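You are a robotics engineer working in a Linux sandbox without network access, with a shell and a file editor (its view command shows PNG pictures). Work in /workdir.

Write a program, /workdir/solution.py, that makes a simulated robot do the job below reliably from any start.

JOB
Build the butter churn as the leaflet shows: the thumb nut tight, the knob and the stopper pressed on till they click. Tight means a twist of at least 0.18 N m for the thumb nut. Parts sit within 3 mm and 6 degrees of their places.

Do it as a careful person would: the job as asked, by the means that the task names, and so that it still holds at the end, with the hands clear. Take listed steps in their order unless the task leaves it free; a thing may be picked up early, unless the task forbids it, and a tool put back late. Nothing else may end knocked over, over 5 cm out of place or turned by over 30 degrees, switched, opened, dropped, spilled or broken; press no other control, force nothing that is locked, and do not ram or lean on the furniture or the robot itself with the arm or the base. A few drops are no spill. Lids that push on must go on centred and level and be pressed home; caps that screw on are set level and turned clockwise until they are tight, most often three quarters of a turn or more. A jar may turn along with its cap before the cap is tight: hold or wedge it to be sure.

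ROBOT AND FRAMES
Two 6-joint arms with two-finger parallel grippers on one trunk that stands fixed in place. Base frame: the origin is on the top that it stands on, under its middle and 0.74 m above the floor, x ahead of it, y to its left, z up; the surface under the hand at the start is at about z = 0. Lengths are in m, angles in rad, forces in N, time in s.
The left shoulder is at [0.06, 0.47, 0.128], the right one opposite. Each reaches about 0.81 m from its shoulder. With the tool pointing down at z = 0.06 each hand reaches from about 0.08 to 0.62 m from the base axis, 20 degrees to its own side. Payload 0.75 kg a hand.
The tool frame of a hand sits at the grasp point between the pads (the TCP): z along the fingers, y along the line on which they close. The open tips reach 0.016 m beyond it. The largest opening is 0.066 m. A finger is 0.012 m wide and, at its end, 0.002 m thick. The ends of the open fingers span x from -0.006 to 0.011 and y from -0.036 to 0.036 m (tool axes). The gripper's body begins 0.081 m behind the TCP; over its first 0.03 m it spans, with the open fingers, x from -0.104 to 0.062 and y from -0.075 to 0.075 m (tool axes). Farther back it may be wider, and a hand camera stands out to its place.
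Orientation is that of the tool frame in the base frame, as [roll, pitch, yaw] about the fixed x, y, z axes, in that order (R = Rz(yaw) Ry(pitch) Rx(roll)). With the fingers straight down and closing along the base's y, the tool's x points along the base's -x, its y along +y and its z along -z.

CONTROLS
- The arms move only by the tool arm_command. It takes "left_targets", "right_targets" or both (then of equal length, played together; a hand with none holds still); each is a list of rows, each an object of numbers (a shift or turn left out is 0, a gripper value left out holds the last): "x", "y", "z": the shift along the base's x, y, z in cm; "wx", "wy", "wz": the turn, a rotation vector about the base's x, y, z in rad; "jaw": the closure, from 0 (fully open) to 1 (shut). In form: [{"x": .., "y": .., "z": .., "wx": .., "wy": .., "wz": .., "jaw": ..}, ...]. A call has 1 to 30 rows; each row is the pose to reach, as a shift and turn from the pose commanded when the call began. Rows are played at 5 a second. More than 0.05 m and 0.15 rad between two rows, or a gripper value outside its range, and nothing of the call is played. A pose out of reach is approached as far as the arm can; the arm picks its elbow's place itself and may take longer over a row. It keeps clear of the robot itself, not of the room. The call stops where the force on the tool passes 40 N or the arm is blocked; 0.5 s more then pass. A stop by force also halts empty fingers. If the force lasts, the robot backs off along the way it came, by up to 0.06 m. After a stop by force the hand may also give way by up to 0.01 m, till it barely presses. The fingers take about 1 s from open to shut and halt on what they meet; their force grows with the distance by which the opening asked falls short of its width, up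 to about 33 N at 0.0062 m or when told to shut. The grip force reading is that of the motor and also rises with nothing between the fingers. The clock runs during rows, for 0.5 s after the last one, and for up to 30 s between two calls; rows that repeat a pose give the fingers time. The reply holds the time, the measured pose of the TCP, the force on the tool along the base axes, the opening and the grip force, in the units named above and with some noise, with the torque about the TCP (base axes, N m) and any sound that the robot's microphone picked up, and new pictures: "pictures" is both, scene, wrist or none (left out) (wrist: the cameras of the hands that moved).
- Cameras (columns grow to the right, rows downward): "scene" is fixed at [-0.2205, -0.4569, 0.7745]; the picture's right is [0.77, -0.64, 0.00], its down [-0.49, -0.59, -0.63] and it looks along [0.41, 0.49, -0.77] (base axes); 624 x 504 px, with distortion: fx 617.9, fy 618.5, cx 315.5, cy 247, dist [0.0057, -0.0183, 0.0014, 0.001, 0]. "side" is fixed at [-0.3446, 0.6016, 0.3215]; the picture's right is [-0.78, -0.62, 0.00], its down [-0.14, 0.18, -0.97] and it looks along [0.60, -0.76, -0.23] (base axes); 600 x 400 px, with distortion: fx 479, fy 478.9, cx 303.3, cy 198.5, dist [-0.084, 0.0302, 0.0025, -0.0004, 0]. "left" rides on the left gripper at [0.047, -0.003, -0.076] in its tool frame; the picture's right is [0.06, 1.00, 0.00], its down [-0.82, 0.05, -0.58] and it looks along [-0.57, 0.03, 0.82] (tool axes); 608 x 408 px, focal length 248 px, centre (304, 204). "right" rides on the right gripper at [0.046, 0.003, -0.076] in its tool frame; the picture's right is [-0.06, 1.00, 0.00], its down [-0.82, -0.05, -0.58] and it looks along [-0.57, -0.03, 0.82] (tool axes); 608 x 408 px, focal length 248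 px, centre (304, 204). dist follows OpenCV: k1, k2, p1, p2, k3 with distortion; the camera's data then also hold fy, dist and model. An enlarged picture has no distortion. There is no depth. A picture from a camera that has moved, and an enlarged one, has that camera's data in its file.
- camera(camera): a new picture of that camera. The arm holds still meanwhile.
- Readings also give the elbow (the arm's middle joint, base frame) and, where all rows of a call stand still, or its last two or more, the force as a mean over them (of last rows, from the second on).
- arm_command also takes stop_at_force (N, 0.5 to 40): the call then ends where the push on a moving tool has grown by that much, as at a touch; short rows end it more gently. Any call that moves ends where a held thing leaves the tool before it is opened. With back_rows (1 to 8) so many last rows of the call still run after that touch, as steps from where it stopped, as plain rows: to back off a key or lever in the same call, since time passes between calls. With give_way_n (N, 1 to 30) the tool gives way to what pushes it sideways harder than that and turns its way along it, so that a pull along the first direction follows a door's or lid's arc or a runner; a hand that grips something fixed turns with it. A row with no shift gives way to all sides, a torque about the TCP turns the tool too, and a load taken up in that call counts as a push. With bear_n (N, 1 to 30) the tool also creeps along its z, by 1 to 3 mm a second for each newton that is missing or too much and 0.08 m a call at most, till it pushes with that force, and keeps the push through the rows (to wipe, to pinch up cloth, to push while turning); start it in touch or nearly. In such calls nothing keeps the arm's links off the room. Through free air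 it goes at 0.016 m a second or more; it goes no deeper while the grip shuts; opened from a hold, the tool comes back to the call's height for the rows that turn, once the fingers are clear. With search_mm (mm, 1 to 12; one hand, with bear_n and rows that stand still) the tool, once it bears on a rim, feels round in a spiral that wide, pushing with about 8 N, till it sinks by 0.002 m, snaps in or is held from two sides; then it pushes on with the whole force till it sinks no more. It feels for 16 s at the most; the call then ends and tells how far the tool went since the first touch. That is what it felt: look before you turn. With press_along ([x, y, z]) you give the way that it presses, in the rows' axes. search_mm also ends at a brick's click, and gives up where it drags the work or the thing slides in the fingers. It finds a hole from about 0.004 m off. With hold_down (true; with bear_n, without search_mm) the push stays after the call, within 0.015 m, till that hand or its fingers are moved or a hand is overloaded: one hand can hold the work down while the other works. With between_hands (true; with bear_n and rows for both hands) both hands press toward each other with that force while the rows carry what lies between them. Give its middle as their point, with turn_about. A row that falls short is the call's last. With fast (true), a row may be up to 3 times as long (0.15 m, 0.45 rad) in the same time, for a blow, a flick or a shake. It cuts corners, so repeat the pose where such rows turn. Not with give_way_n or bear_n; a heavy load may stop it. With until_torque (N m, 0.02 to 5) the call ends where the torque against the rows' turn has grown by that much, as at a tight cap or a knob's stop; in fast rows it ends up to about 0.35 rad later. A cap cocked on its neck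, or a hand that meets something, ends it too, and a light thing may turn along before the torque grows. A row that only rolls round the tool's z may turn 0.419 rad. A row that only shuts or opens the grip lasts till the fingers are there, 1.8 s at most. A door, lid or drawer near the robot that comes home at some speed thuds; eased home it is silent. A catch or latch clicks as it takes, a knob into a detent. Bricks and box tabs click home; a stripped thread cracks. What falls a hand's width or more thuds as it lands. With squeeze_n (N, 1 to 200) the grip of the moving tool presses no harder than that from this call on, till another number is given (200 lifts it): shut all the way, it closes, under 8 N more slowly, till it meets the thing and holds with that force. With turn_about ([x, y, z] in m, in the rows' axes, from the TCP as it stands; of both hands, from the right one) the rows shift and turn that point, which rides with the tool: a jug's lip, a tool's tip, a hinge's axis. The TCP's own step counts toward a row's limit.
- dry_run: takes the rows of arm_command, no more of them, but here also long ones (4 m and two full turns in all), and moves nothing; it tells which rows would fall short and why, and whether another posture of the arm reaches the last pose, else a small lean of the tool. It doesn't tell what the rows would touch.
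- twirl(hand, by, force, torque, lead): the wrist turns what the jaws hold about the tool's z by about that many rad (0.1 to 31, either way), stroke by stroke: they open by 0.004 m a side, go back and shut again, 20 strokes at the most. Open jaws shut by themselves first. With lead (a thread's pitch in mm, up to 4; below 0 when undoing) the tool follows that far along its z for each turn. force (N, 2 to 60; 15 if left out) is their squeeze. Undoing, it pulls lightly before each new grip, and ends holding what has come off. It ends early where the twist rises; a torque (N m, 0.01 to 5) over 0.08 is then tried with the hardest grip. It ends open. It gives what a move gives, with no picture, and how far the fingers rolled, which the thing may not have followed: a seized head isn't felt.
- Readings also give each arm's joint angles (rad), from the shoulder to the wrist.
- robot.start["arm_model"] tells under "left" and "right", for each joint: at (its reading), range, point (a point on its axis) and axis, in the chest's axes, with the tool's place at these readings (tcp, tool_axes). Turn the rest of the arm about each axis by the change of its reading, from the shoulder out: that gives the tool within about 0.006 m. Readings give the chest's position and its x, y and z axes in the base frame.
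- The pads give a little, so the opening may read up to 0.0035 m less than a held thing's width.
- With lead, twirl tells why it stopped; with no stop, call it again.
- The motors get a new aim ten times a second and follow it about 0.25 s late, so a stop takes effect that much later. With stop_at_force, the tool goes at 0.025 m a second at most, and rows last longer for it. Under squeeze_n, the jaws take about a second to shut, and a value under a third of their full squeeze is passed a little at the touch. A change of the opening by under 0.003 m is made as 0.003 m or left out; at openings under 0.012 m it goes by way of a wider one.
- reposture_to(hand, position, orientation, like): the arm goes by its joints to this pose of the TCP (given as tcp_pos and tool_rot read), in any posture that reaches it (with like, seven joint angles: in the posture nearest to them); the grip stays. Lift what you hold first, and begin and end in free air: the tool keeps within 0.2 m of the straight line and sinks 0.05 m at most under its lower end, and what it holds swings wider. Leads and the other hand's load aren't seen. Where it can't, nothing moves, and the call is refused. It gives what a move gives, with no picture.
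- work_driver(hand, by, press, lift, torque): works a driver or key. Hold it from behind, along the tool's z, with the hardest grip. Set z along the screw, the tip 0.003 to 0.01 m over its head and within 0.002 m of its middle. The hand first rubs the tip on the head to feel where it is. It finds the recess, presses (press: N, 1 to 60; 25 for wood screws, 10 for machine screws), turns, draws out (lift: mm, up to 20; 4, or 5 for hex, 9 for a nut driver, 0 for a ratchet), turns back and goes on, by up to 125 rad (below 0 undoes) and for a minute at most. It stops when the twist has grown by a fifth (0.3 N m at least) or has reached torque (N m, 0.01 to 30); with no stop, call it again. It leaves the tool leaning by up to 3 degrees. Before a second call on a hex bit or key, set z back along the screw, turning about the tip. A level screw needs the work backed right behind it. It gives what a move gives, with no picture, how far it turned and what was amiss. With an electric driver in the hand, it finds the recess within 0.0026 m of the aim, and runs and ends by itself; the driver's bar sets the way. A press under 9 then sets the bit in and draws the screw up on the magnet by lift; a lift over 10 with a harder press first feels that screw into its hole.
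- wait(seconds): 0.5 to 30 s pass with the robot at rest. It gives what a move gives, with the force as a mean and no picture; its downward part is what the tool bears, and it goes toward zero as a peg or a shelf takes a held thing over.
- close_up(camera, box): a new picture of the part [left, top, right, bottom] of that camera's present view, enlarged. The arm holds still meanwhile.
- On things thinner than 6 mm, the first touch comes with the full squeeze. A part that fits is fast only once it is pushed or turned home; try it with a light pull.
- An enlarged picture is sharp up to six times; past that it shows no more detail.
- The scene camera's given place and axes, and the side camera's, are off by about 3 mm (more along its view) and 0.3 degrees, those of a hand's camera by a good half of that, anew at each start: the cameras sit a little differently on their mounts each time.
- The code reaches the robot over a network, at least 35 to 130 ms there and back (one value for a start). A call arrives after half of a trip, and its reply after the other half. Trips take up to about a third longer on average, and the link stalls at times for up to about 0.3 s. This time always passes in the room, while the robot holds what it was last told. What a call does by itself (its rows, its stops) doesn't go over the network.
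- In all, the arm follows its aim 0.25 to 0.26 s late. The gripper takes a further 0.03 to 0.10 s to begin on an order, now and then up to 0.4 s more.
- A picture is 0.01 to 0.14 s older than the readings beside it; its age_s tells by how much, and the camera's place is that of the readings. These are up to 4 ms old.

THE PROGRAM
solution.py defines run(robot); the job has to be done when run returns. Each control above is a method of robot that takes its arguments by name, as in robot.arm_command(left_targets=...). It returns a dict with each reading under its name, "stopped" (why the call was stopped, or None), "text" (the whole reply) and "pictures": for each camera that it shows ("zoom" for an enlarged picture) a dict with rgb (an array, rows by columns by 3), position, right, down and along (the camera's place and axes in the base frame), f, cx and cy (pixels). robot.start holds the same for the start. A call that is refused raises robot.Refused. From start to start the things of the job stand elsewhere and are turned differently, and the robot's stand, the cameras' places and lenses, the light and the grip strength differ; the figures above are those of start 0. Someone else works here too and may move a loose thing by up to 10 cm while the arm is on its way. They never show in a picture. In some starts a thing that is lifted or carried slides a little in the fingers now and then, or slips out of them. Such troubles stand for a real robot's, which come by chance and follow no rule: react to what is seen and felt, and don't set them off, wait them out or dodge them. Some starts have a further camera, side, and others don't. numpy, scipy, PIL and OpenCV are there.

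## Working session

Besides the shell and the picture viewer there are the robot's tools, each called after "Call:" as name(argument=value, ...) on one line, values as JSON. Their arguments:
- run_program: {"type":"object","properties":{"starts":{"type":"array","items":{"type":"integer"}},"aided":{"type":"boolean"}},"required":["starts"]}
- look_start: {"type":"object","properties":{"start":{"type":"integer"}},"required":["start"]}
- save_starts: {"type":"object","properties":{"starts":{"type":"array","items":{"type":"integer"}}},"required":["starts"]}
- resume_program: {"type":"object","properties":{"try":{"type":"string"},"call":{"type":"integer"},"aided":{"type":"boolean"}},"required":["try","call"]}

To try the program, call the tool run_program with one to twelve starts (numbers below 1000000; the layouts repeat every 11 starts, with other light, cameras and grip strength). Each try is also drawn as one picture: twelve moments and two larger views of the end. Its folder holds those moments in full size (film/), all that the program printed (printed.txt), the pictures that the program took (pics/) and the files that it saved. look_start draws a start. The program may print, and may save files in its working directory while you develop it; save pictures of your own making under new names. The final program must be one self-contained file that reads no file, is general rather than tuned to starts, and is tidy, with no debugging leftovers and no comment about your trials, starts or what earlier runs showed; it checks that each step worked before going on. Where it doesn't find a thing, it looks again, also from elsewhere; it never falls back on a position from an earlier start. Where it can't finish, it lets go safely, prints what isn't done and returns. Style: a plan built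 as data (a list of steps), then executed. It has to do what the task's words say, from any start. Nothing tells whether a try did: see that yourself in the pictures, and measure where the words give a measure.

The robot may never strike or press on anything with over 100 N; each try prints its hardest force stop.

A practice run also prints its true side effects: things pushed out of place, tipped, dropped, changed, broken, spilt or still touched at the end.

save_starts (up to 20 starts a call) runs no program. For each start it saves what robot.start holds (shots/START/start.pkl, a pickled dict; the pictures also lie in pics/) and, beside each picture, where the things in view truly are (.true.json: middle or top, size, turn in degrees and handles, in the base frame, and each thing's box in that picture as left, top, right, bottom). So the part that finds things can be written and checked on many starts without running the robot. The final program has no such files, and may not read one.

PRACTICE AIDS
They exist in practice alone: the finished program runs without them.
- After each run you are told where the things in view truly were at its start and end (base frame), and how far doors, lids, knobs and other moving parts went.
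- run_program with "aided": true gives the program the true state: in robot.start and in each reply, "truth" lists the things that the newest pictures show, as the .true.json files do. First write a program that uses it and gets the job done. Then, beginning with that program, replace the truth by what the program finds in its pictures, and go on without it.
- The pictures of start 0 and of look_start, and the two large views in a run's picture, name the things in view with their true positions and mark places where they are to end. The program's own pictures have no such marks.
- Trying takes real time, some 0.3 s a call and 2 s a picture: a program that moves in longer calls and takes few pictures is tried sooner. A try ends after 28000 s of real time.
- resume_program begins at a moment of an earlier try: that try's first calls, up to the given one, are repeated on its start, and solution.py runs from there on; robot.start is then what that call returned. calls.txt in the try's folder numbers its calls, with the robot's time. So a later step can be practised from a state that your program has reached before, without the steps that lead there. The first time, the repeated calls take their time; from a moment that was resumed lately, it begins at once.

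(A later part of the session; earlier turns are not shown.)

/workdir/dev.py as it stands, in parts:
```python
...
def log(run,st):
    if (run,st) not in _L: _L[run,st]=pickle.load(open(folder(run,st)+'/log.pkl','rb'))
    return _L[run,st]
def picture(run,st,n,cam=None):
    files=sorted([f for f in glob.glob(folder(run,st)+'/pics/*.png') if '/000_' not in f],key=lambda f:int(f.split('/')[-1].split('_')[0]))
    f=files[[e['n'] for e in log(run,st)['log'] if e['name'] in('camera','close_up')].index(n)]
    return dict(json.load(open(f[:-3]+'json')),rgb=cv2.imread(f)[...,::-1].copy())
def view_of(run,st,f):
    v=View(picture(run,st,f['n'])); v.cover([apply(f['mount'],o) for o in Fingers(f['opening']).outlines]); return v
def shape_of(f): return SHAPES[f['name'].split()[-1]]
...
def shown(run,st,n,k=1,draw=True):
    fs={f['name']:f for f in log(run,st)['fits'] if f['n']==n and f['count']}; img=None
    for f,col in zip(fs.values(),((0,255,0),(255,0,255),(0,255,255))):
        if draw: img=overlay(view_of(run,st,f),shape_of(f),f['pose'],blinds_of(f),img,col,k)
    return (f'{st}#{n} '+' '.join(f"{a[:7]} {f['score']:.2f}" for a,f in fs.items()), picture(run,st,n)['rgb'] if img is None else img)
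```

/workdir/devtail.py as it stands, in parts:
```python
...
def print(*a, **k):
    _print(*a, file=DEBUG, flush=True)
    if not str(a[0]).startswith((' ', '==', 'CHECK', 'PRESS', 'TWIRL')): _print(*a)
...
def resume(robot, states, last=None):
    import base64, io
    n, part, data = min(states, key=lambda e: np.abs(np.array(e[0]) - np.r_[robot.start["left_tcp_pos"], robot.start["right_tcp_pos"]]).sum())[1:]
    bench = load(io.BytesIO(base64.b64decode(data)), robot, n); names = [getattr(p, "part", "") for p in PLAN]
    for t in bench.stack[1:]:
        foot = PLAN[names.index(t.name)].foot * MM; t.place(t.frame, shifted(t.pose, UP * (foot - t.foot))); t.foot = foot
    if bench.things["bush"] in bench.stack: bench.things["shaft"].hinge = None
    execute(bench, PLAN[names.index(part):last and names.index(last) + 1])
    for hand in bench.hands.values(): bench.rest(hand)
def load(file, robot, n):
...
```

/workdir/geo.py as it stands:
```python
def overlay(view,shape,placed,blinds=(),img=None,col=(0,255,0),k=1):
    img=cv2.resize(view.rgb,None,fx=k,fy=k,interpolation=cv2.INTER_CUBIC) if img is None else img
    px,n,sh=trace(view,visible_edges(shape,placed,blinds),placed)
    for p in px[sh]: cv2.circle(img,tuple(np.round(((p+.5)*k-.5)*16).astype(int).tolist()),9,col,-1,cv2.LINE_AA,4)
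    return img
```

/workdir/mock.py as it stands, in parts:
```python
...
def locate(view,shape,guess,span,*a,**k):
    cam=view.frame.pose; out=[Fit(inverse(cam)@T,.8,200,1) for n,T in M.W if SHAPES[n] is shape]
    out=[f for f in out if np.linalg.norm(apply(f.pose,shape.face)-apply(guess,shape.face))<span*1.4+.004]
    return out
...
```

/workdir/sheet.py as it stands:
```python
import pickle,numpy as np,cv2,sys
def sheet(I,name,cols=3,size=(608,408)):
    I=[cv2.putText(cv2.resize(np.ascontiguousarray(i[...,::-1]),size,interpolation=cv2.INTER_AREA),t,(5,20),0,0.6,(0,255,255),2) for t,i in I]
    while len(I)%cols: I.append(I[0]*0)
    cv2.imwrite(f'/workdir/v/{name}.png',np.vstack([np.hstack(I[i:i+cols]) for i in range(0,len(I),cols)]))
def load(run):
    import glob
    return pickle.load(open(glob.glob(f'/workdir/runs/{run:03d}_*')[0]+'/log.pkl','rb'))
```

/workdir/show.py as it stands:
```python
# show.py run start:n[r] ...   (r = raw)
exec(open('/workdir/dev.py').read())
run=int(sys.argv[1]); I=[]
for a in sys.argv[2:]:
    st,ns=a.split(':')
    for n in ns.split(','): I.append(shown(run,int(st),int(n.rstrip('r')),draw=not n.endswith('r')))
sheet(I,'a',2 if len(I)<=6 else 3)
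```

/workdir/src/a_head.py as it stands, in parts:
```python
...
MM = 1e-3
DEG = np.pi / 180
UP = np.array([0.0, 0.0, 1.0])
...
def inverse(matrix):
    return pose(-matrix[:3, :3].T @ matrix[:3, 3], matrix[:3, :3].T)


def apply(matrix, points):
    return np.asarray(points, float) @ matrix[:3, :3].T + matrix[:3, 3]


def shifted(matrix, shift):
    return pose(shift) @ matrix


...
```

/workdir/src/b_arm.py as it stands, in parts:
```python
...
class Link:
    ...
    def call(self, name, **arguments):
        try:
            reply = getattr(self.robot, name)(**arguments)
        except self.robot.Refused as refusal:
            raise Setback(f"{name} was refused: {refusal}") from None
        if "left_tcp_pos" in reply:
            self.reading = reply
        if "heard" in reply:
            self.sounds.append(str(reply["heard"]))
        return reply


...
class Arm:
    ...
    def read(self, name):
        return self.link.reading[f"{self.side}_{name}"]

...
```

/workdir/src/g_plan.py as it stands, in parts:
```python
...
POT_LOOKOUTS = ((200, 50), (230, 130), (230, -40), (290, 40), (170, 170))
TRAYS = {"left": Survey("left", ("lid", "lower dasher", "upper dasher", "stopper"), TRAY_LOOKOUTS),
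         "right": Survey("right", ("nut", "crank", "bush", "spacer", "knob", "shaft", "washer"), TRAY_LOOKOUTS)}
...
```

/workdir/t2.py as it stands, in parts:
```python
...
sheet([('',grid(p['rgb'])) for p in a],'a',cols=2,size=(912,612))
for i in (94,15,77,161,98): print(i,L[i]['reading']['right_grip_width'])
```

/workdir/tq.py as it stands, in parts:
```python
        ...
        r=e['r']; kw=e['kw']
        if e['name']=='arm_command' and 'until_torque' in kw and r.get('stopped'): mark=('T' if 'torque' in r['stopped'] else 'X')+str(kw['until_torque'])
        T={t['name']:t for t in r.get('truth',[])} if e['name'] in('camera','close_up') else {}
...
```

```bash
cd /workdir && python3 - <<'E'
exec(open('dev.py').read())
for st in (100,106,103,107,104):
    L=[e for e in log(19,st)['log'] if e['step']=='nut' and e['name']=='arm_command']; print('--',st); k=0
    for i,e in enumerate(L):
        r=e['r']; kw=e['kw']
        if 'until_torque' in kw:
            nxt=[x for x in L[i+1:] if 'until_torque' in x['kw']][:1]
            if (r['stopped'] or nxt and nxt[0]['r']['stopped']) and k<5:
                k+=1; p=L[i-1]['r']
                print(e['n'],(r['stopped'] or '')[11:50].replace('(right hand)',''),'| before tq',p['right_wrist_torque'],'w',p['right_grip_width'],p['right_grip_force'],'after tq',r['right_wrist_torque'],'F',r['right_contact_force'],'LF',r['left_contact_force'],'w',r['right_grip_width'],r['right_grip_force'],'dR',np.round((np.array(r['right_tcp_pos'])-p['right_tcp_pos'])*1e3),'dL',np.round((np.array(r['left_tcp_pos'])-p['left_tcp_pos'])*1e3),'dq6',round(np.degrees(r['right_joint angles'][6]-p['right_joint angles'][6])))
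E
```

```text
-- 100
739  | before tq [0.2, -0.06, 0.01] w 0.0283 30.8 after tq [0.28, -0.01, 0.07] F [-2.2, -10.0, -0.2] LF [0.7, 0.5, 0.9] w 0.0283 31.3 dR [-1.  1. -2.] dL [0. 0. 0.] dq6 180
744 row 13 : the torque grew by | before tq [0.07, 0.01, 0.01] w 0.0283 31.3 after tq [-0.16, 0.05, -0.08] F [1.9, 4.5, 4.3] LF [0.2, -0.8, -0.1] w 0.0287 31.0 dR [-1.  2. -1.] dL [ 0.  0. -0.] dq6 75
801  | before tq [0.01, 0.07, 0.01] w 0.0283 30.6 after tq [0.25, 0.09, 0.1] F [-2.3, -7.7, -0.1] LF [0.6, 0.6, -0.3] w 0.0283 31.3 dR [-0.  0.  0.] dL [0. 0. 0.] dq6 181
813 row 23 : the torque grew by | before tq [-0.18, 0.07, -0.01] w 0.0283 31.0 after tq [0.1, 0.09, -0.04] F [0.4, -0.6, -0.5] LF [-1.1, 0.0, 1.1] w 0.0283 30.8 dR [-1.  1. -0.] dL [3. 0. 1.] dq6 142
835 row 21 : the held thing lef | before tq [0.05, 0.02, 0.01] w 0.0287 31.3 after tq [0.11, 0.02, 0.02] F [0.3, 0.4, -1.0] LF [-1.8, 0.8, 0.2] w 0.0 22.4 dR [-6.  5. -7.] dL [ 1.  1. -0.] dq6 132
-- 106
575  | before tq [-0.08, -0.03, -0.04] w 0.0286 29.8 after tq [0.31, 0.16, 0.1] F [-1.9, -8.3, -0.2] LF [1.0, 1.1, 0.2] w 0.0283 30.2 dR [-0.  0. -1.] dL [0. 0. 0.] dq6 181
582 row 22 : the torque grew by | before tq [-0.23, -0.01, -0.02] w 0.0284 30.2 after tq [0.15, -0.03, -0.03] F [-0.7, -3.5, -0.4] LF [-1.2, 0.5, 0.3] w 0.0283 30.1 dR [-1.  2. -0.] dL [ 0.  0. -0.] dq6 136
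594 row 19 : the torque grew by | before tq [-0.13, 0.04, -0.04] w 0.029 30.1 after tq [0.09, 0.1, -0.04] F [0.3, 0.6, 1.8] LF [-2.2, 0.0, -0.3] w 0.0283 29.9 dR [-2.  3. -2.] dL [5. 1. 0.] dq6 111
-- 103
668  | before tq [-0.07, 0.04, -0.03] w 0.0288 32.6 after tq [0.05, -0.04, 0.19] F [-1.3, -4.7, 3.0] LF [0.9, 0.0, 0.2] w 0.0286 33.2 dR [-1.  0. -2.] dL [1. 0. 0.] dq6 180
676 row 15 : the torque grew by | before tq [-0.25, 0.2, 0.03] w 0.0288 32.6 after tq [-0.26, 0.08, -0.03] F [2.3, 5.7, 4.8] LF [-0.2, 1.4, -0.3] w 0.0288 33.2 dR [-2.  1. -1.] dL [ 4.  1. -0.] dq6 88
690 row 20 : the torque grew by | before tq [-0.28, 0.17, 0.03] w 0.029 32.6 after tq [-0.24, 0.03, 0.02] F [0.2, 1.4, 1.9] LF [-0.5, 1.1, -1.4] w 0.0284 32.9 dR [-3.  0. -3.] dL [8. 2. 1.] dq6 120
-- 107
613  | before tq [-0.04, -0.1, -0.01] w 0.0283 32.7 after tq [0.41, -0.08, 0.23] F [-3.6, -10.2, 1.5] LF [1.4, 0.4, 0.8] w 0.0283 33.0 dR [-2.  0. -0.] dL [ 1. -0.  0.] dq6 180
622 row 24 : the torque grew by | before tq [0.11, -0.03, 0.0] w 0.0286 33.5 after tq [-0.33, 0.27, -0.07] F [4.7, 9.8, 9.1] LF [-0.1, 0.1, -1.0] w 0.0283 32.9 dR [-2.  2. -2.] dL [ 5.  1. -0.] dq6 137
640 row 14 : the torque grew by | before tq [0.11, -0.06, 0.04] w 0.029 33.0 after tq [-0.26, 0.12, -0.08] F [1.1, 3.0, 4.0] LF [-0.3, 1.3, -0.8] w 0.0288 33.6 dR [-6.  3. -1.] dL [9. 2. 1.] dq6 76
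-- 104
610  | before tq [-0.14, 0.13, 0.03] w 0.0283 32.7 after tq [-0.26, 0.04, 0.14] F [0.0, 0.4, 7.7] LF [0.4, 0.2, -1.5] w 0.0283 32.5 dR [ 0.  3. -1.] dL [1. 0. 0.] dq6 180
619 row 19 : the torque grew by | before tq [-0.01, -0.01, 0.06] w 0.0286 32.8 after tq [0.2, -0.16, -0.03] F [-2.1, -5.1, 0.1] LF [-1.5, 0.7, -0.1] w 0.0286 32.8 dR [-3.  2. -1.] dL [5. 1. 0.] dq6 109
634 row 12 : the held thing lef | before tq [-0.16, 0.05, 0.01] w 0.0286 32.7 after tq [0.22, -0.1, -0.03] F [-3.1, -5.2, -2.3] LF [-1.4, 0.0, 0.2] w 0.0 25.6 dR [-2.  1. -2.] dL [1. 0. 0.] dq6 67
```

```bash
cd /workdir && grep -B5 -A8 "SETBACK nut #557" runs/019_start103/debug.txt | cut -c1-140; grep -B6 "SETBACK nut #696" runs/019_start103/debug.txt | cut -c1-140; echo; grep -B16 -A6 "SETBACK shaft #49" runs/019_start103/debug.txt | cut -c1-140;  grep -B22 -A3 "SETBACK shaft #87" runs/019_start103/debug.txt | cut -c1-140; grep -B8 -A8 "SETBACK crank" runs/019_start111/debug.txt | cut -c1-140; grep -h -A1 "GATE nut" runs/019_*/debug.txt >/dev/null; for s in 100 101 102 104 105 106 107 111; do sed -n '/GATE nut/,$p' runs/019_start$s/debug.txt | grep -m1 "lid s25"; done
```

```text
   GATE nut/shaft passed by 7.1 in 12 calls
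    dip 3.0 -> 0.4 dq [   2   14  -19    2   21 1453]
     #555 lid s25 0.53/257 d [-6.2  3.   1.4] err [-3 -3 -1] tilt 0/0.9 yaw 1
     #555 lid s2 0.53/257 d [ 0. -0. -0.] err [-3 -3 -1] tilt 0/0.9 yaw 1
     #557 lid s25 0.45/280 NO d [-6.3  2.5  1.8] err [-3 -3  0] tilt 0/0.8 yaw 1
SETBACK nut #557: the churn isn't seen from the side
    dip 0.0 -> -2.5 dq [    0     1   -10    -1     4 -1566]
== nut #563 t 712.9 offsets [ 0.   0.3  0.2 -3.3  1.  -0. ]
     #568 lid s25 0.51/227 d [-6.4  2.6  2. ] err [-3 -3  0] tilt 0/0.7 yaw 1
     #568 lid s2 0.51/229 d [ 0. -0.  0.] err [-3 -3  0] tilt 0/0.7 yaw 1
     #570 lid s25 0.46/281 d [-6.4  2.3  2.1] err [-3 -4  0] tilt 0/0.8 yaw 1
     #570 lid s2 0.46/281 d [0. 0. 0.] err [-3 -4  0] tilt 0/0.8 yaw 1
    dip -2.0 -> -3.6 dq [   -9    -8    -1    21    -2 -1573]
     #573 lid s8 0.55/304 d [0.4 1.  0.1] err [ 3 -5 -2] tilt 0/0.3 yaw 1
   align tol 1.5 miss [-0.3 -0.7] above 0.2 rot [ 1.2 -1.6 -0. ]
   #690 STOPPED stopped in row 20 (right hand): the torque grew by the amount asked; the commanded pose is now the measured one
    dip 2.0 -> 2.6 dq [  19   -9   22  -26  -25 2096]
TWIRL True yaw -28 h 160.9 z 179.1 L [0.2137, 0.0062, 0.1463] [('nut', [0.194, -0.045, 0.167], -121.0), ('crank', [0.194, -0.02, 0.156], 89.
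    dip 0.0 -> -0.6 dq [  -4    0   -2    9    3 -493]
     #696 nut s6 0.10/264 NO d [1.5 5.6 0.1] err [14 -5  0] tilt 1/0.7
SETBACK nut #696: the nut isn't seen on the churn

     #22 spacer s4 0.59/565 d [-1.4  0.2  3.8] err [ 3 -5 -2] tilt 0/0.9
     #23 knob s4 0.72/244 d [-0.  -0.7  1.5] err [ 2 -1  0] tilt 0/0.7
     #24 washer s4 0.58/472 d [ 1.3 -0.7 -1.7] err [-2  0 -2] tilt 0/0.9
     #34 shaft s4 0.40/708 d [ 0.5 -0.7 -1.5] err [-4 -4 -2] tilt 0/2.2 yaw -3
== shaft #34 t 19.1 offsets [-0.   0.5  0.2 -3.4  0.2  0.7]
     #40 shaft s20 0.40/636 d [ 4.   1.5 -3.5] err [ 1 -5 -6] tilt 0/1.6 yaw -4
     #40 shaft s2 0.40/638 d [ 0.2  0.1 -0.8] err [ 1 -4 -7] tilt 0/1.7 yaw -4
    dip -1.6 -> -2.0 dq [-2 -8  0  3  0 -1]
    trim [ 1.3 -0.6] -> [ 1.3 -0.6] in 0
     #43 shaft s5 0.44/666 d [-0.3  0.3  1.5] err [ 1 -6 -4] tilt 0/0.1 yaw -1
   align tol 2.5 miss [ 1.4 -0.3] above -0.8 rot [0.1 0.1 2.8]
    trim [0.8 0.4] -> [0.4 0.2] in 1
     #46 shaft s5 0.43/608 d [-0.5 -0.2  2. ] err [ 1 -6 -2] tilt 0/0.2 yaw -1
   align tol 1.2 miss [-0.3 -0.2] above -1.4 rot [-0.2 -0.1 -0.3]
     #49 held shaft s2 0.22/554 NO d [-0.1 -1.3 -0.3] err [-1 -7 17] tilt 0/1.2 yaw 0
     #49 held shaft s6 0.26/518 NO d [-4.1 -3.2 -4.7] err [-5 -9 13] tilt 0/1.9 yaw 1
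SETBACK shaft #49: the shaft isn't seen in the fingers
== shaft #52 t 48.6 offsets [ 0.   0.4  0.1 -3.7  0.6  0.1]
     #58 pot s25 0.65/554 d [-0.5  0.3  0.4] err [ 6 -4  2] tilt 0/0.7
     #58 pot s2 0.66/554 d [-0. -0.  0.] err [ 6 -4  2] tilt 0/0.7
    dip -6.2 -> -6.4 dq [  0 -18   6  -4  -5   0]
    trim [-5.1 -0.4] -> [-0.2 -0.2] in 2
     #65 held shaft s2 0.30/291 d [-0.8 -0.2 -0.3] err [ 2 -5 20] tilt 1/1.0 yaw -4
   align tol 1.5 miss [-0.7  0.1] above 1.1 rot [ 0.   0.1 -1.5]
    trim [ 2.  -0.1] -> [-1.  -0.6] in 3
     #73 held shaft s2 0.34/437 d [-0.4 -0.8  0.1] err [ 3 -5 12] tilt 1/1.0 yaw -1
     #73 held shaft s6 0.35/479 d [-0.1 -0.8 -2.1] err [ 3 -5 10] tilt 1/1.1 yaw 1
     #73 pot s4 0.69/280 d [-0.  -0.  -0.8] err [ 4 -4  0] tilt 0/0.3
   align tol 0.8 miss [ 2.2 -0.2] above 3.7 rot [-0.4 -0.9 -0.1]
    trim [ 2.2 -0.2] -> [1.3 1.1] in 3
     #77 held shaft s2 0.38/421 d [ 0.1  0.6 -0. ] err [ 3 -5 12] tilt 0/1.5 yaw -4
     #77 pot s4 0.71/270 d [-0.2 -0.2 -0.2] err [ 4 -5  0] tilt 0/0.3
   align tol 0.8 miss [2.8 0.4] above 3.6 rot [-0.1 -1.5  3.4]
    trim [2.8 0.4] -> [ 0.1 -0.3] in 2
     #80 held shaft s2 0.30/443 NO d [ 0.1  0.2 -0. ] err [ 3 -5 13] tilt 1/2.0 yaw -3
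     #80 held shaft s6 0.37/452 d [ 2.6  0.5 -3.2] err [ 5 -5 10] tilt 1/3.1 yaw -2
     #80 pot s4 0.71/250 d [0.2 0.1 0.2] err [ 4 -4  0] tilt 0/0.3
   align tol 0.8 miss [2.3 0.5] above 1.2 rot [ 0.7 -3.1 -2.5]
    dip 9.2 -> 6.1 dq [ 1 12  3  0 -5  2]
     #82 held shaft s2 0.39/453 d [-0.3  0.  -0.5] err [ 4 -4  8] tilt 1/3.2 yaw -1
     #82 pot s4 0.72/240 d [-0.2  0.1 -0.1] err [ 4 -5  0] tilt 0/0.1
   GATE shaft/pot passed by 4.7 in 14 calls
    RUB sank 0.5
    RUB sank 0.9
    RUB sank 0.6
SETBACK shaft #87: the shaft sticks on its way down
== shaft #90 t 103.7 offsets [ 0.   0.5  0.1 -3.5  0.7 -0.1]
     #96 pot s25 0.65/478 d [ 0.9 -0.2  1.6] err [ 5 -4  2] tilt 0/0.8
     #96 pot s2 0.65/478 d [ 0. -0.  0.] err [ 5 -4  2] tilt 0/0.8
== crank #401 t 531.8 offsets [ 0.   0.3  0.   3.9 -1.2  4.6]
     #409 crank s20 0.73/382 d [-0.2  0.1 -0.5] err [0 0 0] tilt 0/1.1 yaw 1
     #409 crank s2 0.72/383 d [-0.   0.  -0.6] err [0 0 0] tilt 0/1.3 yaw 1
    dip -4.5 -> -6.7 dq [  2 -31   2   0  -4   2]
    dip 2.3 -> 3.2 dq [ 4 15  0  0  0  3]
    trim [0.3 0.9] -> [0.3 0.9] in 0
     #413 crank s5 0.67/379 d [-0.  -0.3 -0.4] err [0 0 0] tilt 0/0.8 yaw 1
   align tol 2.5 miss [-0.8  0.7] above -0.6 rot [0.  0.6 0.2]
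SETBACK crank #414: the right arm was stopped: None
   #417 STOPPED stopped in row 9 (right hand): the arm was blocked (upper arm on something outside); the commanded pose is now the measured 
== crank #417 t 550.9 offsets [ 0.   0.3  0.   3.9 -1.2  4.6]
     #423 crank s20 0.72/382 d [-0.   0.1  0.2] err [0 0 0] tilt 0/0.9 yaw 1
     #423 crank s2 0.72/382 d [-0.   0.  -0.3] err [0 0 0] tilt 0/1.2 yaw 1
    trim [0.5 0.5] -> [0.5 0.5] in 0
     #425 crank s5 0.69/378 d [0.1 0.1 0. ] err [ 0  0 -1] tilt 0/0.8 yaw 1
   align tol 2.5 miss [-0.2  0.4] above -0.5 rot [-0.  -0.2 -0.6]
    dip 5.3 -> 3.8 dq [  2  19  -4 -11   1  14]
     #689 lid s25 0.54/251 d [ 1.6 -4.3  1. ] err [-3  0 -1] tilt 0/0.8 yaw -2
     #449 lid s25 0.57/281 d [-4.  -2.3  1.9] err [-1 -6  0] tilt 0/0.7 yaw -3
     #543 lid s25 0.60/228 d [-5.7 -9.   1.4] err [-13  -6  -1] tilt 0/1.0 yaw 2
     #494 lid s25 0.62/256 d [4.5 2.2 1.8] err [15  0 -1] tilt 0/0.6 yaw -1
     #501 lid s25 0.54/253 d [-5.3  6.   2.8] err [ 5 -2  0] tilt 0/0.6 yaw -4
     #485 lid s25 0.54/274 d [ 12.9 -10.7   2.7] err [ 1 -3  0] tilt 0/0.5 yaw -4
     #508 lid s25 0.53/268 d [ -0.7 -11.1   1.4] err [-5 -5 -1] tilt 0/0.8 yaw -2
     #532 lid s25 0.54/271 d [ 1.6 -5.7  2.2] err [-5 -1  0] tilt 0/0.6 yaw -3
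```

```bash
cd /workdir && grep -B26 -m1 "SETBACK lid" runs/019_start100/debug.txt | cut -c1-130; grep -E "GATE lid|lower to|CHECK lid" runs/019_start100/debug.txt; grep -B14 -m1 "SETBACK bush" runs/019_start109/debug.txt | cut -c1-130;  grep -h "lower to" runs/019_*/debug.txt | awk '{d=$5-$3; a[$3]=a[$3]" "sprintf("%.1f",d)} END{for(k in a) print k":"a[k]}' | sort -n; grep -h "GATE" runs/019_*/debug.txt | sed 's/er dasher/erdasher/' | awk '{a[$2]=a[$2]" "$5"("$7")"} END{for(k in a) print k":"a[k]}' | sort
```

```text
   align tol 1.5 miss [-0.4 -0.5] above 2.8 rot [ 0.5  0.1 -1.5]
    dip 10.8 -> 9.6 dq [ 0 17  3  1 -5 -3]
     #266 held lid s2 0.65/245 d [-0.  0. -0.] err [-4  2 -1] tilt 0/0.5 yaw -1
     #266 shaft s4 0.51/250 d [ 0.1  0.3 -0.2] err [-4  1  0] tilt 0/0.3 yaw 1
   GATE lid/shaft passed by 7.3 in 7 calls
    dip -2.0 -> -1.6 dq [-1 -5  3 -4 -3  7]
    trim [ 0.9 -1.7] -> [ 0.2 -0.5] in 3
     #272 held lid s2 0.61/250 d [ 0.   0.1 -0.1] err [-4  2 -2] tilt 1/0.1 yaw -1
     #272 shaft s4 0.53/255 d [-0.2  0.1 -0.2] err [-4  2  0] tilt 0/0.8 yaw 0
   align tol 1.0 miss [ 0.7 -2.1] above 5.1 rot [ 0.1  0.1 -0.5]
    trim [ 0.7 -2.1] -> [ 0.7 -0.3] in 3
     #276 held lid s2 0.62/252 d [ 0.  0. -0.] err [-4  2 -1] tilt 1/0.4 yaw -0
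     #276 shaft s4 0.53/250 d [ 0.3  0.1 -0.1] err [-4  2 -1] tilt 0/0.8 yaw 0
   align tol 1.0 miss [ 0.8 -1.6] above 3.8 rot [ 0.4 -0.  -0.7]
    trim [ 0.8 -1.6] -> [-0.1  0.1] in 1
     #278 held lid s2 0.62/252 d [-0.  0. -0.] err [-4  2 -2] tilt 1/0.6 yaw -0
     #278 shaft s4 0.50/255 d [-0.2 -0.2 -0.2] err [-4  2 -1] tilt 0/0.8 yaw -1
   align tol 1.0 miss [ 0.2 -1.2] above 3.1 rot [ 0.5  0.3 -0.6]
    dip 11.1 -> 4.8 dq [-1  5  8  2 -8  2]
    RUB sank 7.2
     #281 held lid s2 0.60/249 d [-0.1 -0.3  0.1] err [-4  2 -1] tilt 0/0.9 yaw -1
     #281 shaft s4 0.58/317 d [-0.7  1.7 -0.3] err [-5  2 -1] tilt 0/0.3 yaw 0
   GATE lid/pot passed by 9.3 in 15 calls
    RUB sank 0.2
    RUB sank 0.0
    RUB sank 0.1
SETBACK lid #285: the lid sticks on its way down
   lower to 20.0 -> 19.0 F [4.3, 13.2, 0.4]
   lower to 77.5 -> 77.9 F [0.8, -3.8, 5.1]
   lower to 88.5 -> 89.6 F [1.1, 2.3, 4.2]
   lower to 83.5 -> 85.4 F [1.3, -2.9, 4.4]
   GATE lid/shaft passed by 7.3 in 7 calls
   GATE lid/pot passed by 9.3 in 15 calls
   GATE lid/shaft passed by 6.0 in 7 calls
   GATE lid/pot passed by 7.7 in 13 calls
   GATE lid/shaft passed by 6.7 in 8 calls
   GATE lid/pot passed by 5.2 in 10 calls
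   GATE lid/shaft passed by 7.2 in 7 calls
   GATE lid/pot passed by 3.6 in 14 calls
   GATE lid/shaft passed by 10.3 in 5 calls
   GATE lid/pot passed by 7.3 in 12 calls
   lower to 108.5 -> 108.2 F [-3.8, 14.3, -4.7]
CHECK lid [ 0.3  1.6 -1.3]
   lower to 124.7 -> 125.2 F [6.7, 14.5, 3.5]
   lower to 146.0 -> 145.4 F [7.1, 11.8, 1.6]
   lower to 165.0 -> 165.0 F [6.8, 14.9, 2.6]
   GATE bush/shaft passed by 8.4 in 7 calls
    dip -2.9 -> -1.8 dq [ 1 -3 -1 -1  2  1]
    trim [-1.3 -0. ] -> [-0.1  0.2] in 1
     #308 held bush s2 0.58/322 d [ 0.  -0.   0.5] err [ 4 -2 -1] tilt 1/1.5
     #308 held bush s6 0.57/324 d [ 0.  -0.   0.8] err [ 4 -2 -1] tilt 1/1.8
     #308 lid s4 0.50/377 d [ 0.4 -0.1 -0.1] err [ 3 -2 -3] tilt 0/0.3 yaw 1
   align tol 0.8 miss [0.3 0.1] above 3.9 rot [ 0.8 -1.2  0.4]
    dip 11.9 -> 11.1 dq [ 1 24  1 -2 -3  2]
     #310 held bush s2 0.53/322 d [-0.  -0.   0.4] err [ 3 -2  0] tilt 2/2.6
     #310 lid s4 0.47/380 d [-0.2  0.4  0.1] err [ 3 -1 -3] tilt 0/0.3 yaw 1
   GATE bush/lid passed by 7.3 in 5 calls
    RUB sank -0.0
    RUB sank 0.1
    RUB sank 0.1
SETBACK bush #314: the bush sticks on its way down
20.0: -1.0 -1.0 -1.4 1.8 -1.2 -1.6 -0.6 -1.2 -1.2 -1.6 0.5 -1.6
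77.5: 0.4 -4.3 -0.2 0.7 -0.6 -1.8 -3.6 -4.4 -1.4 0.5 -2.4 -1.6
83.5: 1.9 0.9 2.0 -2.8 -0.1 -1.0 2.4 -2.5 -4.0 -0.1 -2.4
88.5: 1.1 0.1 0.8 0.5 -0.6 -0.1 -0.2 -1.5 -0.3 1.0 1.4
108.5: -0.3 -1.4 -3.0 0.2 -0.6 2.0 2.0 -0.1 0.3 1.7
124.7: 0.5 0.3 1.1 1.7 1.2 2.1 1.5 2.0 1.7
146.0: -0.6 -0.5 1.0 -0.6 -0.5 -0.3 1.7 -0.8 -0.9
165.0: 0.0 -0.6 -3.4 -0.2 -0.8 -2.0 0.5 -3.1 0.3
bush/lid: 6.4(8) 7.5(5) 8.8(7) 8.1(6) 8.9(8) 7.9(6) 7.5(5) 6.6(3) 7.3(5) 5.4(4) 7.1(7) 7.2(6) 6.8(7) 6.7(5)
bush/shaft: 7.0(7) 8.0(5) 8.0(4) 9.2(6) 8.4(6) 9.2(6) 6.5(7) 6.1(5) 8.4(7) 6.4(10) 7.7(9) 8.6(11) 8.7(4) 7.1(15)
crank/shaft: 8.8(10) 10.4(16) 9.2(4) 6.8(11) 9.7(7) 10.2(5) 8.2(14) 6.7(4) 7.6(10)
lid/pot: 9.3(15) 7.7(13) 5.2(10) 3.6(14) 7.3(12) 7.4(4) 5.8(13) 6.5(7) 6.7(10) 5.4(27) 7.3(7) 9.0(6) 6.0(9) 6.9(8)
lid/shaft: 7.3(7) 6.0(7) 6.7(8) 7.2(7) 10.3(5) 7.9(12) 8.3(4) 13.7(10) 7.2(5) 8.2(10) 5.6(7) 8.1(6) 5.5(4) 5.8(10)
lowerdasher/shaft: 6.1(17) 3.9(14) 8.5(12) 9.9(5) 7.2(8) 5.5(4) 6.7(5) 6.9(8) 8.6(12) 9.3(10) 4.1(22) 8.9(9)
nut/shaft: 7.1(8) 7.1(7) 7.2(11) 7.1(12) 7.1(8) 6.9(5) 7.1(15) 7.0(5) 5.7(6)
shaft/pot: 8.2(13) 7.9(13) 6.9(19) 4.7(14) 5.2(31) 10.9(14) 6.2(6) 6.4(15) 5.9(12) 6.8(8) 7.9(9) 7.3(12) 7.1(12)
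spacer/shaft: 8.1(5) 7.2(5) 5.6(7) 8.5(6) 8.1(12) 9.0(6) 6.6(10) 9.0(5) 6.5(6) 7.5(7) 4.5(6)
stopper/lid: 8.6(12) 7.7(10) 9.1(13) 5.0(6) 6.5(7) 6.7(10) 7.4(5) 9.0(12) 6.0(13)
upperdasher/shaft: 6.2(14) 8.7(4) 7.7(47) 8.8(12) 6.7(12) 8.7(15) 5.1(6) 5.5(8) 6.9(11) 7.3(13) 5.2(11)
washer/shaft: 6.0(5) 5.6(5) 10.1(15) 7.8(5) 9.4(10) 6.7(13) 5.6(7) 8.5(6) 4.3(7)
```

```bash
cd /workdir && python3 - <<'E'
exec(open('dev.py').read())
for e in log(19,111)['log']:
    if 413<=e['n']<=418:
        r=e['r']; print(e['n'],e['name'],{k:r.get(k) for k in('right_tcp_pos','right_tool_rot','right_joint angles','right_elbow','right_contact_force')}); print('   ',[l for l in r.get('text','').split('\n') if 'reach' in l or 'short' in l][:3])
print(pickle.load(open('shots/0/start.pkl','rb'))['arm_model']['right']['range'])
print([t for e in log(19,110)['log'][:40] for t in e['r'].get('truth',[]) if 'tray' in t['name']][:2])
E
python3 show.py 19 110:168r,165r >/dev/null 2>&1; grep -B8 -m1 "SETBACK" runs/019_start110/debug.txt | cut -c1-120
```

```text
413 close_up {'right_tcp_pos': None, 'right_tool_rot': None, 'right_joint angles': None, 'right_elbow': None, 'right_contact_force': None}
    []
414 arm_command {'right_tcp_pos': [0.0805, -0.2437, 0.0244], 'right_tool_rot': [3.069, -0.38, 2.136], 'right_joint angles': [1.274, -0.323, 0.0, 2.726, 0.525, 0.485, 1.855], 'right_elbow': [0.0491, -0.5071, 0.431], 'right_contact_force': [-0.9, 4.7, 13.0]}
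    ["right hand out of reach, approached as far as the arm can: row 5 (row 5: the arm would meet the robot's body; short by 0.003 m and 0.0 rad)"]
415 camera {'right_tcp_pos': None, 'right_tool_rot': None, 'right_joint angles': None, 'right_elbow': None, 'right_contact_force': None}
    []
416 arm_command {'right_tcp_pos': [0.0805, -0.2436, 0.0243], 'right_tool_rot': [3.069, -0.382, 2.136], 'right_joint angles': [1.272, -0.321, 0.0, 2.726, 0.531, 0.483, 1.85], 'right_elbow': [0.0491, -0.5071, 0.431], 'right_contact_force': [-0.8, 3.8, 14.4]}
    []
417 arm_command {'right_tcp_pos': [0.0857, -0.2491, 0.084], 'right_tool_rot': [3.08, -0.345, 2.095], 'right_joint angles': [1.267, -0.524, 0.0, 2.602, 0.295, 0.799, 2.145], 'right_elbow': [0.0299, -0.564, 0.4182], 'right_contact_force': [3.2, 2.6, 2.0]}
    []
418 wait {'right_tcp_pos': [0.0845, -0.2486, 0.0838], 'right_tool_rot': [3.082, -0.351, 2.098], 'right_joint angles': [1.267, -0.524, 0.0, 2.604, 0.304, 0.796, 2.138], 'right_elbow': [0.031, -0.5639, 0.418], 'right_contact_force': [-1.3, 2.8, 1.6]}
    []
[[-3.05433, 3.05433], [-1.81514, 1.22173], [0.0, 0.0], [0.03491, 3.10669], [-3.05433, 3.05433], [-1.8326, 2.19911], [-3.05433, 3.05433]]
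[{'name': 'dasher tray', 'centre': [0.159, 0.184, 0.007], 'size': [0.205, 0.275, 0.014], 'yaw': -92.0, 'tilt': 0, 'foot_top_z': [0.0, 0.014]}, {'name': 'shaft tray', 'centre': [0.172, -0.261, 0.011], 'size': [0.205, 0.275, 0.022], 'yaw': -91.0, 'tilt': 0, 'foot_top_z': [0.0, 0.022]}]
     #160 knob s4 0.78/244 d [ 0.  -0.5 -0.3] err [-4  0  1] tilt 0/0.8
     #161 washer s4 0.64/474 d [-0.  -1.5 -1.2] err [-4  1  0] tilt 0/1.0
     #166 spacer s20 0.78/533 d [ 2.9 -0.4  0.9] err [-2  0  1] tilt 0/0.3
     #166 spacer s2 0.78/534 d [-0.  0.  0.] err [-2  0  1] tilt 0/0.3
    trim [-0.4  0.1] -> [-0.4  0.1] in 0
     #168 spacer s5 0.81/525 d [ 0.3 -0.2  0.2] err [-2 -1  1] tilt 0/0.3
   align tol 2.5 miss [-0.8  0.4] above -0.4 rot [ 0.1 -0.   0.4]
   #169 STOPPED stopped in row 4 (right hand): the force on the tool passed its limit at 52 N (the readings are from aft
SETBACK spacer #169: the right arm was stopped: stopped in row 4 (right hand): the force on the tool passed its limit at
```

```bash
cd /workdir && ls runs/019_start111/pics | head -5; python3 - <<'E'
exec(open('dev.py').read())
I=[shown(19,110,168,draw=False),('110 scene',picture(19,110,170)['rgb']),('111 scene',picture(19,111,415)['rgb'])]
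for f in glob.glob('runs/019_start111/pics/000_side.png'): I.append(('111 side',cv2.imread(f)[...,::-1].copy()))
sheet(I,'a',2)
import collections
for st in range(100,112):
    L=[e['r'] for e in log(19,st)['log'] if e['r'].get('right_elbow')]
    r=min(L,key=lambda r:r['right_elbow'][1]); l=max(L,key=lambda r:r['left_elbow'][1]); print(st,r['right_elbow'],r['right_joint angles'][:2],l['left_elbow'],l['left_joint angles'][:2])
print([e['r']['stopped'] for e in log(19,111)['log'] if e['n']==417])
E
```

```text
000_left.json
000_left.png
000_right.json
000_right.png
000_scene.json
100 [0.034, -0.552, 0.4209] [1.264, -0.482] [0.0109, 0.514, 0.427] [0.726, -0.412]
101 [0.042, -0.5199, 0.4289] [1.234, -0.372] [0.013, 0.512, 0.427] [0.731, -0.401]
102 [0.044, -0.5161, 0.4299] [1.243, -0.354] [0.0129, 0.5121, 0.4271] [0.728, -0.401]
103 [0.043, -0.519, 0.429] [1.236, -0.367] [0.013, 0.5132, 0.427] [0.731, -0.405]
104 [0.0431, -0.5211, 0.4289] [1.241, -0.372] [0.009, 0.516, 0.4259] [0.726, -0.422]
105 [0.037, -0.5361, 0.4259] [1.239, -0.426] [0.013, 0.513, 0.4269] [0.731, -0.405]
106 [0.0449, -0.5129, 0.4302] [1.244, -0.346] [0.0089, 0.5181, 0.426] [0.759, -0.426]
107 [0.0141, -0.5132, 0.4269] [0.747, -0.401] [0.0121, 0.5129, 0.4271] [0.73, -0.407]
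108 [0.015, -0.5122, 0.428] [0.744, -0.398] [0.0129, 0.5131, 0.4271] [0.731, -0.405]
109 [0.014, -0.5131, 0.4271] [0.752, -0.401] [0.0111, 0.517, 0.4261] [0.759, -0.419]
110 [0.0151, -0.5119, 0.4282] [0.747, -0.398] [0.0128, 0.5121, 0.4271] [0.73, -0.403]
111 [0.0299, -0.564, 0.4182] [1.267, -0.524] [0.0108, 0.5161, 0.4259] [0.754, -0.417]
['stopped in row 9 (right hand): the arm was blocked (upper arm on something outside); the commanded pose is now the measured one']
```

View /workdir/v/a.png

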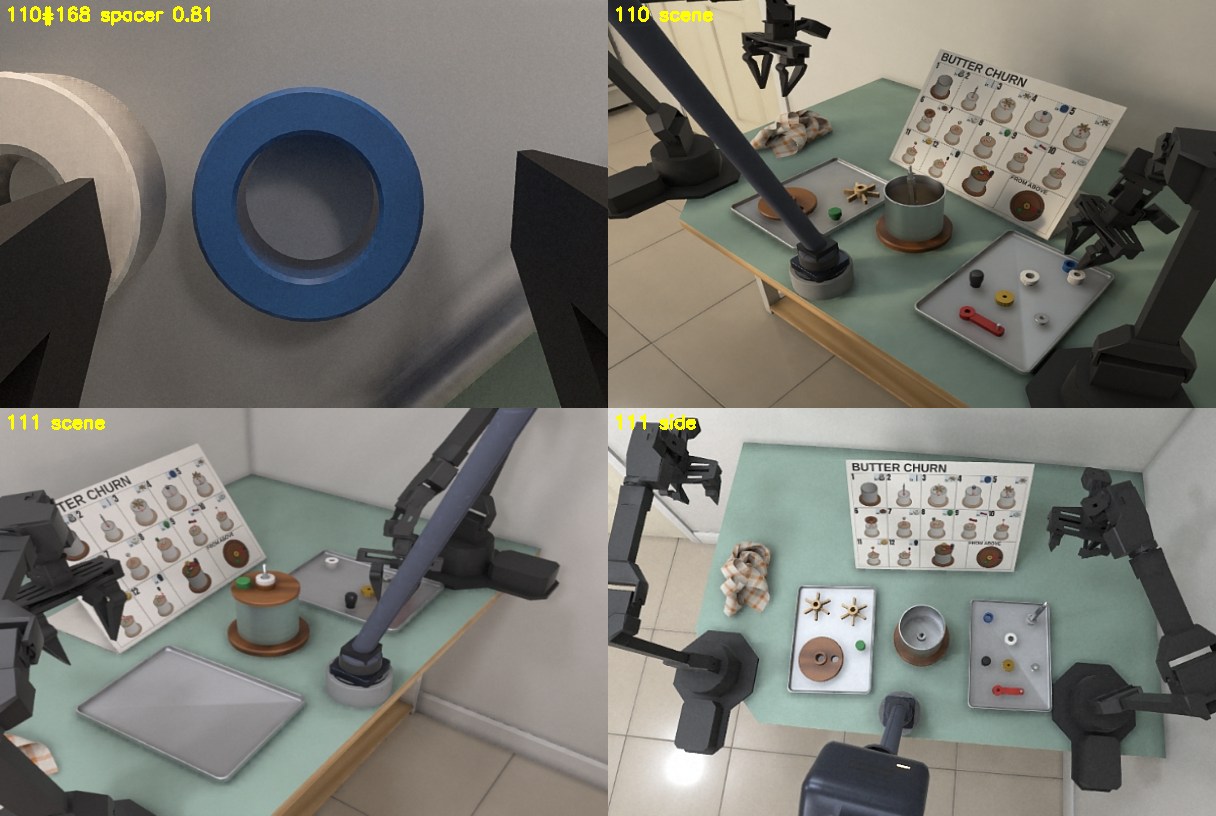

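```bash
cd /workdir && cat > scan.py <<'E'
exec(open('/workdir/dev.py').read())
run=int(sys.argv[1])
for d in sorted(glob.glob(f'runs/{run:03d}_start*')):
    st=int(d.split('start')[1]); G=log(run,st); out=[]
    # true slide of held parts in the tool
    by={}
    for f in G['fits']:
        if f['held'] and f['truth']:
            W=f['cam']@f['pose']; t=min(f['truth'],key=lambda t:np.linalg.norm(W[:3,3]-t['centre']))
            tool=f['cam']@f['mount']; by.setdefault(f['name'],{})[f['n']]=(apply(inverse(tool),t['centre'])/MM,t['tilt'],(f['mount'] if 0 else inverse(f['mount'])@f['pose'])[:3,3]/MM)
    for k,v in by.items():
        P=np.array([x[0] for x in v.values()]); Q=np.array([x[2] for x in v.values()])
        st0=[f for f in G['fits'] if f['name']==k and f['held']][0]; g=(inverse(st0['mount'])@st0['guess'])[:3,3]/MM
        if np.abs(Q-g).max()>3.5: out.append(f"{k} slid {np.round(Q[0]-g)}..{np.round(Q[-1]-g)} tilt {[x[1] for x in v.values()][:4]}")
    last={}
    for e in G['log']:
        for t in e['r'].get('truth',[]):
            n=t['name']
            if n=='wooden dasher' or t['centre'][2]>.03 and n!='churn pot' or 'tray' in n and 0: continue
            if n in last and np.linalg.norm(np.array(t['centre'])-last[n])[()]>.022: out.append(f"{n} moved #{e['n']}({e['step']}) {last[n]}->{t['centre']}")
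            last[n]=t['centre']
    print(st,out,[l.strip()[:30] for l in open(d+'/debug.txt') if 'survey' in l or 'MISSING' in l][3:])
E
python3 scan.py 19; python3 scan.py 16
```

```text
100 ['lid slid [ 0.  0. -0.]..[ 8.  0. -1.] tilt [0, 2, 1, 1]'] []
101 [] []
102 ['crank slid [-0. -0. -1.]..[ 3. -0. -4.] tilt [8, 2, 2, 3]', 'churn pot moved #33() [0.171, -0.039, 0.058]->[0.207, -0.041, 0.058]'] []
103 ['shaft slid [9. 1. 5.]..[14. -2. 15.] tilt [0, 1, 2, 1]', 'crank slid [-0. -0.  2.]..[ 7. -1. -1.] tilt [4, 10, 4, 4]'] []
104 [] []
105 ['crank slid [0. 0. 1.]..[ 4.  1. -2.] tilt [2, 2, 1, 3]'] ['== survey left #74']
106 [] []
107 ['churn pot moved #45() [0.17, -0.037, 0.058]->[0.201, -0.039, 0.058]'] ['== survey left #107']
108 [] []
109 [] []
110 ['blue spacer moved #151(spacer) [0.263, -0.207, 0.011]->[0.277, -0.273, 0.011]', 'blue spacer moved #152(spacer) [0.277, -0.273, 0.011]->[0.281, -0.296, 0.011]'] ['== survey right #152']
111 [] []
0 [] []
1 [] []
3 ['crank slid [ 3. -0.  3.]..[ 4. -1.  2.] tilt [9, 7, 1, 1]', 'churn pot moved #36() [0.171, -0.04, 0.058]->[0.206, -0.042, 0.058]'] []
5 ['washer slid [-0. -0.  0.]..[ 4. -0. -5.] tilt [1, 0, 0, 1]'] []
7 [] []
9 [] []
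```

```bash
cd /workdir && grep -B4 -A8 "survey left #74" runs/019_start105/debug.txt | cut -c1-120; grep -B4 -A8 "survey left #107" runs/019_start107/debug.txt | cut -c1-120; python3 - <<'E'
exec(open('dev.py').read())
import collections
S=collections.defaultdict(list)
for st in range(100,112):
    best={}
    for f in log(19,st)['fits']:
        k=(f['n'],f['name'],f['held'],f['step']); best[k]=max(best.get(k,0),f['score'])
    for (n,name,held,step),v in best.items(): S[name.split()[-1],'held' if held else ('own' if step==name else 'survey' if not step else 'other')].append(v)
for k in sorted(S): print(k,len(S[k]),np.round(np.percentile(S[k],[0,2,10,50]),2))
E
```

```text
CHECK shaft [-0.7 -0.3 -1.4]
   stance [30.  0.  0.] place yaw -0
== lower dasher #66 t 67.4 offsets [ 0.  -0.2 -0.2 -0.1 -1.1 -0.5]
     #74 lower dasher s20 0.09/863 NO d [-11.6 -12.9  -0.7] err [ 21 -13  -1] tilt 0/0.2 yaw -4
== survey left #74
     #78 lid s4 0.73/682 d [ 0.  -0.4 -4.1] err [ 4 -2  0] tilt 0/0.3 yaw 3
     #79 lower dasher s4 0.46/966 d [ 0.8  0.  -2.6] err [3 3 0] tilt 0/0.4 yaw 3
     #80 upper dasher s4 0.43/859 d [ 0.7 -0.5 -1.4] err [ 8  5 -1] tilt 0/0.2 yaw 3
     #81 stopper s4 0.78/346 d [ 0.4 -0.7 -2.8] err [10 -1 -1] tilt 0/0.6
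     #86 lower dasher s20 0.48/830 d [ 3.3 -4.8  0.1] err [ 6 -2  0] tilt 0/0.9 yaw 3
     #86 lower dasher s2 0.48/830 d [-0. -0.  0.] err [ 6 -2  0] tilt 0/1.0 yaw 3
    trim [-0.3 -0.2] -> [-0.3 -0.2] in 0
     #88 lower dasher s5 0.47/820 d [-0.2  0.   0.2] err [6 0 0] tilt 0/0.4 yaw -0
CHECK shaft [ 0.1 -0.7 -1.7]
   stance [330.   0.   0.] place yaw -0
== lower dasher #99 t 108.5 offsets [ 0.  -0.  -0.   2.1 -0.3 -0.3]
     #107 lower dasher s20 0.10/839 NO d [-12.7   6.9   0.2] err [17  0  0] tilt 0/0.1 yaw -22
== survey left #107
     #111 lid s4 0.78/680 d [-0.3 -0.8 -3.5] err [-1 -1  0] tilt 0/0.3 yaw -1
     #112 lower dasher s4 0.48/969 d [ 0.5 -0.7 -2. ] err [-1 -3  0] tilt 0/0.2 yaw -1
     #113 upper dasher s4 0.47/706 d [ 0.5 -1.  -1.4] err [-2 -4  0] tilt 0/0.1 yaw -1
     #114 stopper s4 0.87/346 d [ 0.1 -1.3 -2.7] err [-3 -2 -1] tilt 0/0.6
     #119 lower dasher s20 0.52/871 d [-0.5 -0.5  0.3] err [-1 -4  1] tilt 0/0.5 yaw -1
     #119 lower dasher s2 0.52/872 d [ 0. -0.  0.] err [-1 -4  1] tilt 0/0.5 yaw -1
    trim [ 1.8 -0.9] -> [ 0.7 -0.2] in 1
     #122 lower dasher s5 0.51/784 d [-0.1 -0.1 -0.4] err [-1 -4  0] tilt 0/0.6 yaw -0
('bush', 'held') 87 [0.53 0.53 0.57 0.69]
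('bush', 'other') 1 [0.72 0.72 0.72 0.72]
('bush', 'own') 39 [0.55 0.57 0.67 0.78]
('bush', 'survey') 14 [0.14 0.15 0.29 0.65]
('crank', 'held') 45 [0.52 0.54 0.58 0.69]
('crank', 'other') 1 [0.62 0.62 0.62 0.62]
('crank', 'own') 40 [0.49 0.53 0.58 0.69]
('crank', 'survey') 12 [0.54 0.55 0.56 0.6 ]
('dasher', 'held') 147 [0.31 0.35 0.39 0.45]
('dasher', 'other') 2 [0.43 0.43 0.43 0.45]
('dasher', 'own') 102 [0.09 0.35 0.41 0.48]
('dasher', 'survey') 24 [0.4  0.41 0.43 0.47]
('knob', 'other') 1 [0.78 0.78 0.78 0.78]
('knob', 'survey') 12 [0.65 0.66 0.68 0.73]
('lid', 'held') 124 [0.47 0.52 0.55 0.63]
('lid', 'other') 533 [0.   0.12 0.53 0.69]
('lid', 'own') 42 [0.48 0.48 0.54 0.6 ]
('lid', 'survey') 12 [0.67 0.68 0.71 0.75]
('nut', 'held') 41 [0.57 0.68 0.73 0.83]
('nut', 'other') 1 [0.74 0.74 0.74 0.74]
('nut', 'own') 344 [0.1  0.13 0.69 0.78]
('nut', 'survey') 12 [0.68 0.68 0.71 0.74]
('pot', 'other') 126 [0.58 0.62 0.66 0.76]
('pot', 'survey') 26 [0.6  0.62 0.68 0.75]
('shaft', 'held') 77 [0.26 0.36 0.4  0.63]
('shaft', 'other') 452 [0.29 0.42 0.49 0.6 ]
('shaft', 'own') 50 [0.39 0.4  0.47 0.61]
('shaft', 'survey') 12 [0.39 0.39 0.4  0.52]
('spacer', 'held') 51 [0.6  0.61 0.66 0.79]
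('spacer', 'own') 56 [0.   0.63 0.69 0.79]
('spacer', 'survey') 12 [0.59 0.59 0.6  0.69]
('stopper', 'held') 44 [0.62 0.65 0.67 0.77]
('stopper', 'other') 2 [0.78 0.78 0.78 0.82]
('stopper', 'own') 45 [0.66 0.66 0.75 0.83]
('stopper', 'survey') 12 [0.75 0.77 0.82 0.85]
('washer', 'held') 43 [0.48 0.49 0.53 0.65]
('washer', 'other') 1 [0.64 0.64 0.64 0.64]
('washer', 'own') 36 [0.63 0.67 0.7  0.78]
('washer', 'survey') 19 [0.11 0.12 0.13 0.58]
```

```bash
cd /workdir && python3 - <<'E'
exec(open('dev.py').read())
I=[]
for n in (49,65,73):
    f=[f for f in log(19,103)['fits'] if f['n']==n and f['held']][0]; v=view_of(19,103,f); sh=shape_of(f); W=f['cam']@f['guess']; best=None
    for s in np.arange(0,31,5):
        t0=time.time(); fits=locate(v,sh,inverse(f['cam'])@shifted(W,-UP*s*MM),6*MM,8*MM,6*DEG,20*DEG); r=max(fits,key=lambda fit: fit.score*fit.count/(fit.count+15))
        e=(apply(f['cam']@r.pose,UP*.077)-f['truth'][0]['centre'])/MM; print(n,s,round(r.score,2),r.count,np.round(e),round(time.time()-t0,1))
        if best is None or r.score>best.score: best=r
    I.append((f'{n}',overlay(v,sh,best.pose,[],None,(0,255,0),1))); I.append((f'{n}',v.rgb))
sheet(I,'a',2)
E
```

```text
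49 0 0.26 518 [-5. -9. 13.] 0.2
49 5 0.29 533 [-6. -9. 10.] 0.2
49 10 0.33 560 [ 1. -6.  3.] 0.2
49 15 0.45 568 [ 1. -6. -1.] 0.2
49 20 0.53 545 [ 1. -5. -3.] 0.2
49 25 0.54 552 [ 1. -5. -3.] 0.2
49 30 0.43 583 [ 1. -5. -8.] 0.2
65 0 0.41 326 [ 4. -5. 12.] 0.2
65 5 0.49 336 [ 5. -5.  9.] 0.2
65 10 0.47 380 [ 6. -5.  4.] 0.2
65 15 0.62 449 [ 4. -5. -0.] 0.2
65 20 0.66 431 [ 4. -5. -2.] 0.2
65 25 0.66 437 [ 4. -5. -2.] 0.2
65 30 0.64 440 [ 5. -5. -3.] 0.2
73 0 0.35 479 [ 3. -5. 10.] 0.3
73 5 0.38 494 [ 4. -5.  6.] 0.2
73 10 0.56 538 [ 4. -5. -1.] 0.2
73 15 0.43 539 [ 3. -5. -3.] 0.2
73 20 0.42 544 [ 3. -5. -4.] 0.2
73 25 0.55 585 [ 4. -4. -2.] 0.2
73 30 0.4 612 [  6.  -4. -10.] 0.2
```

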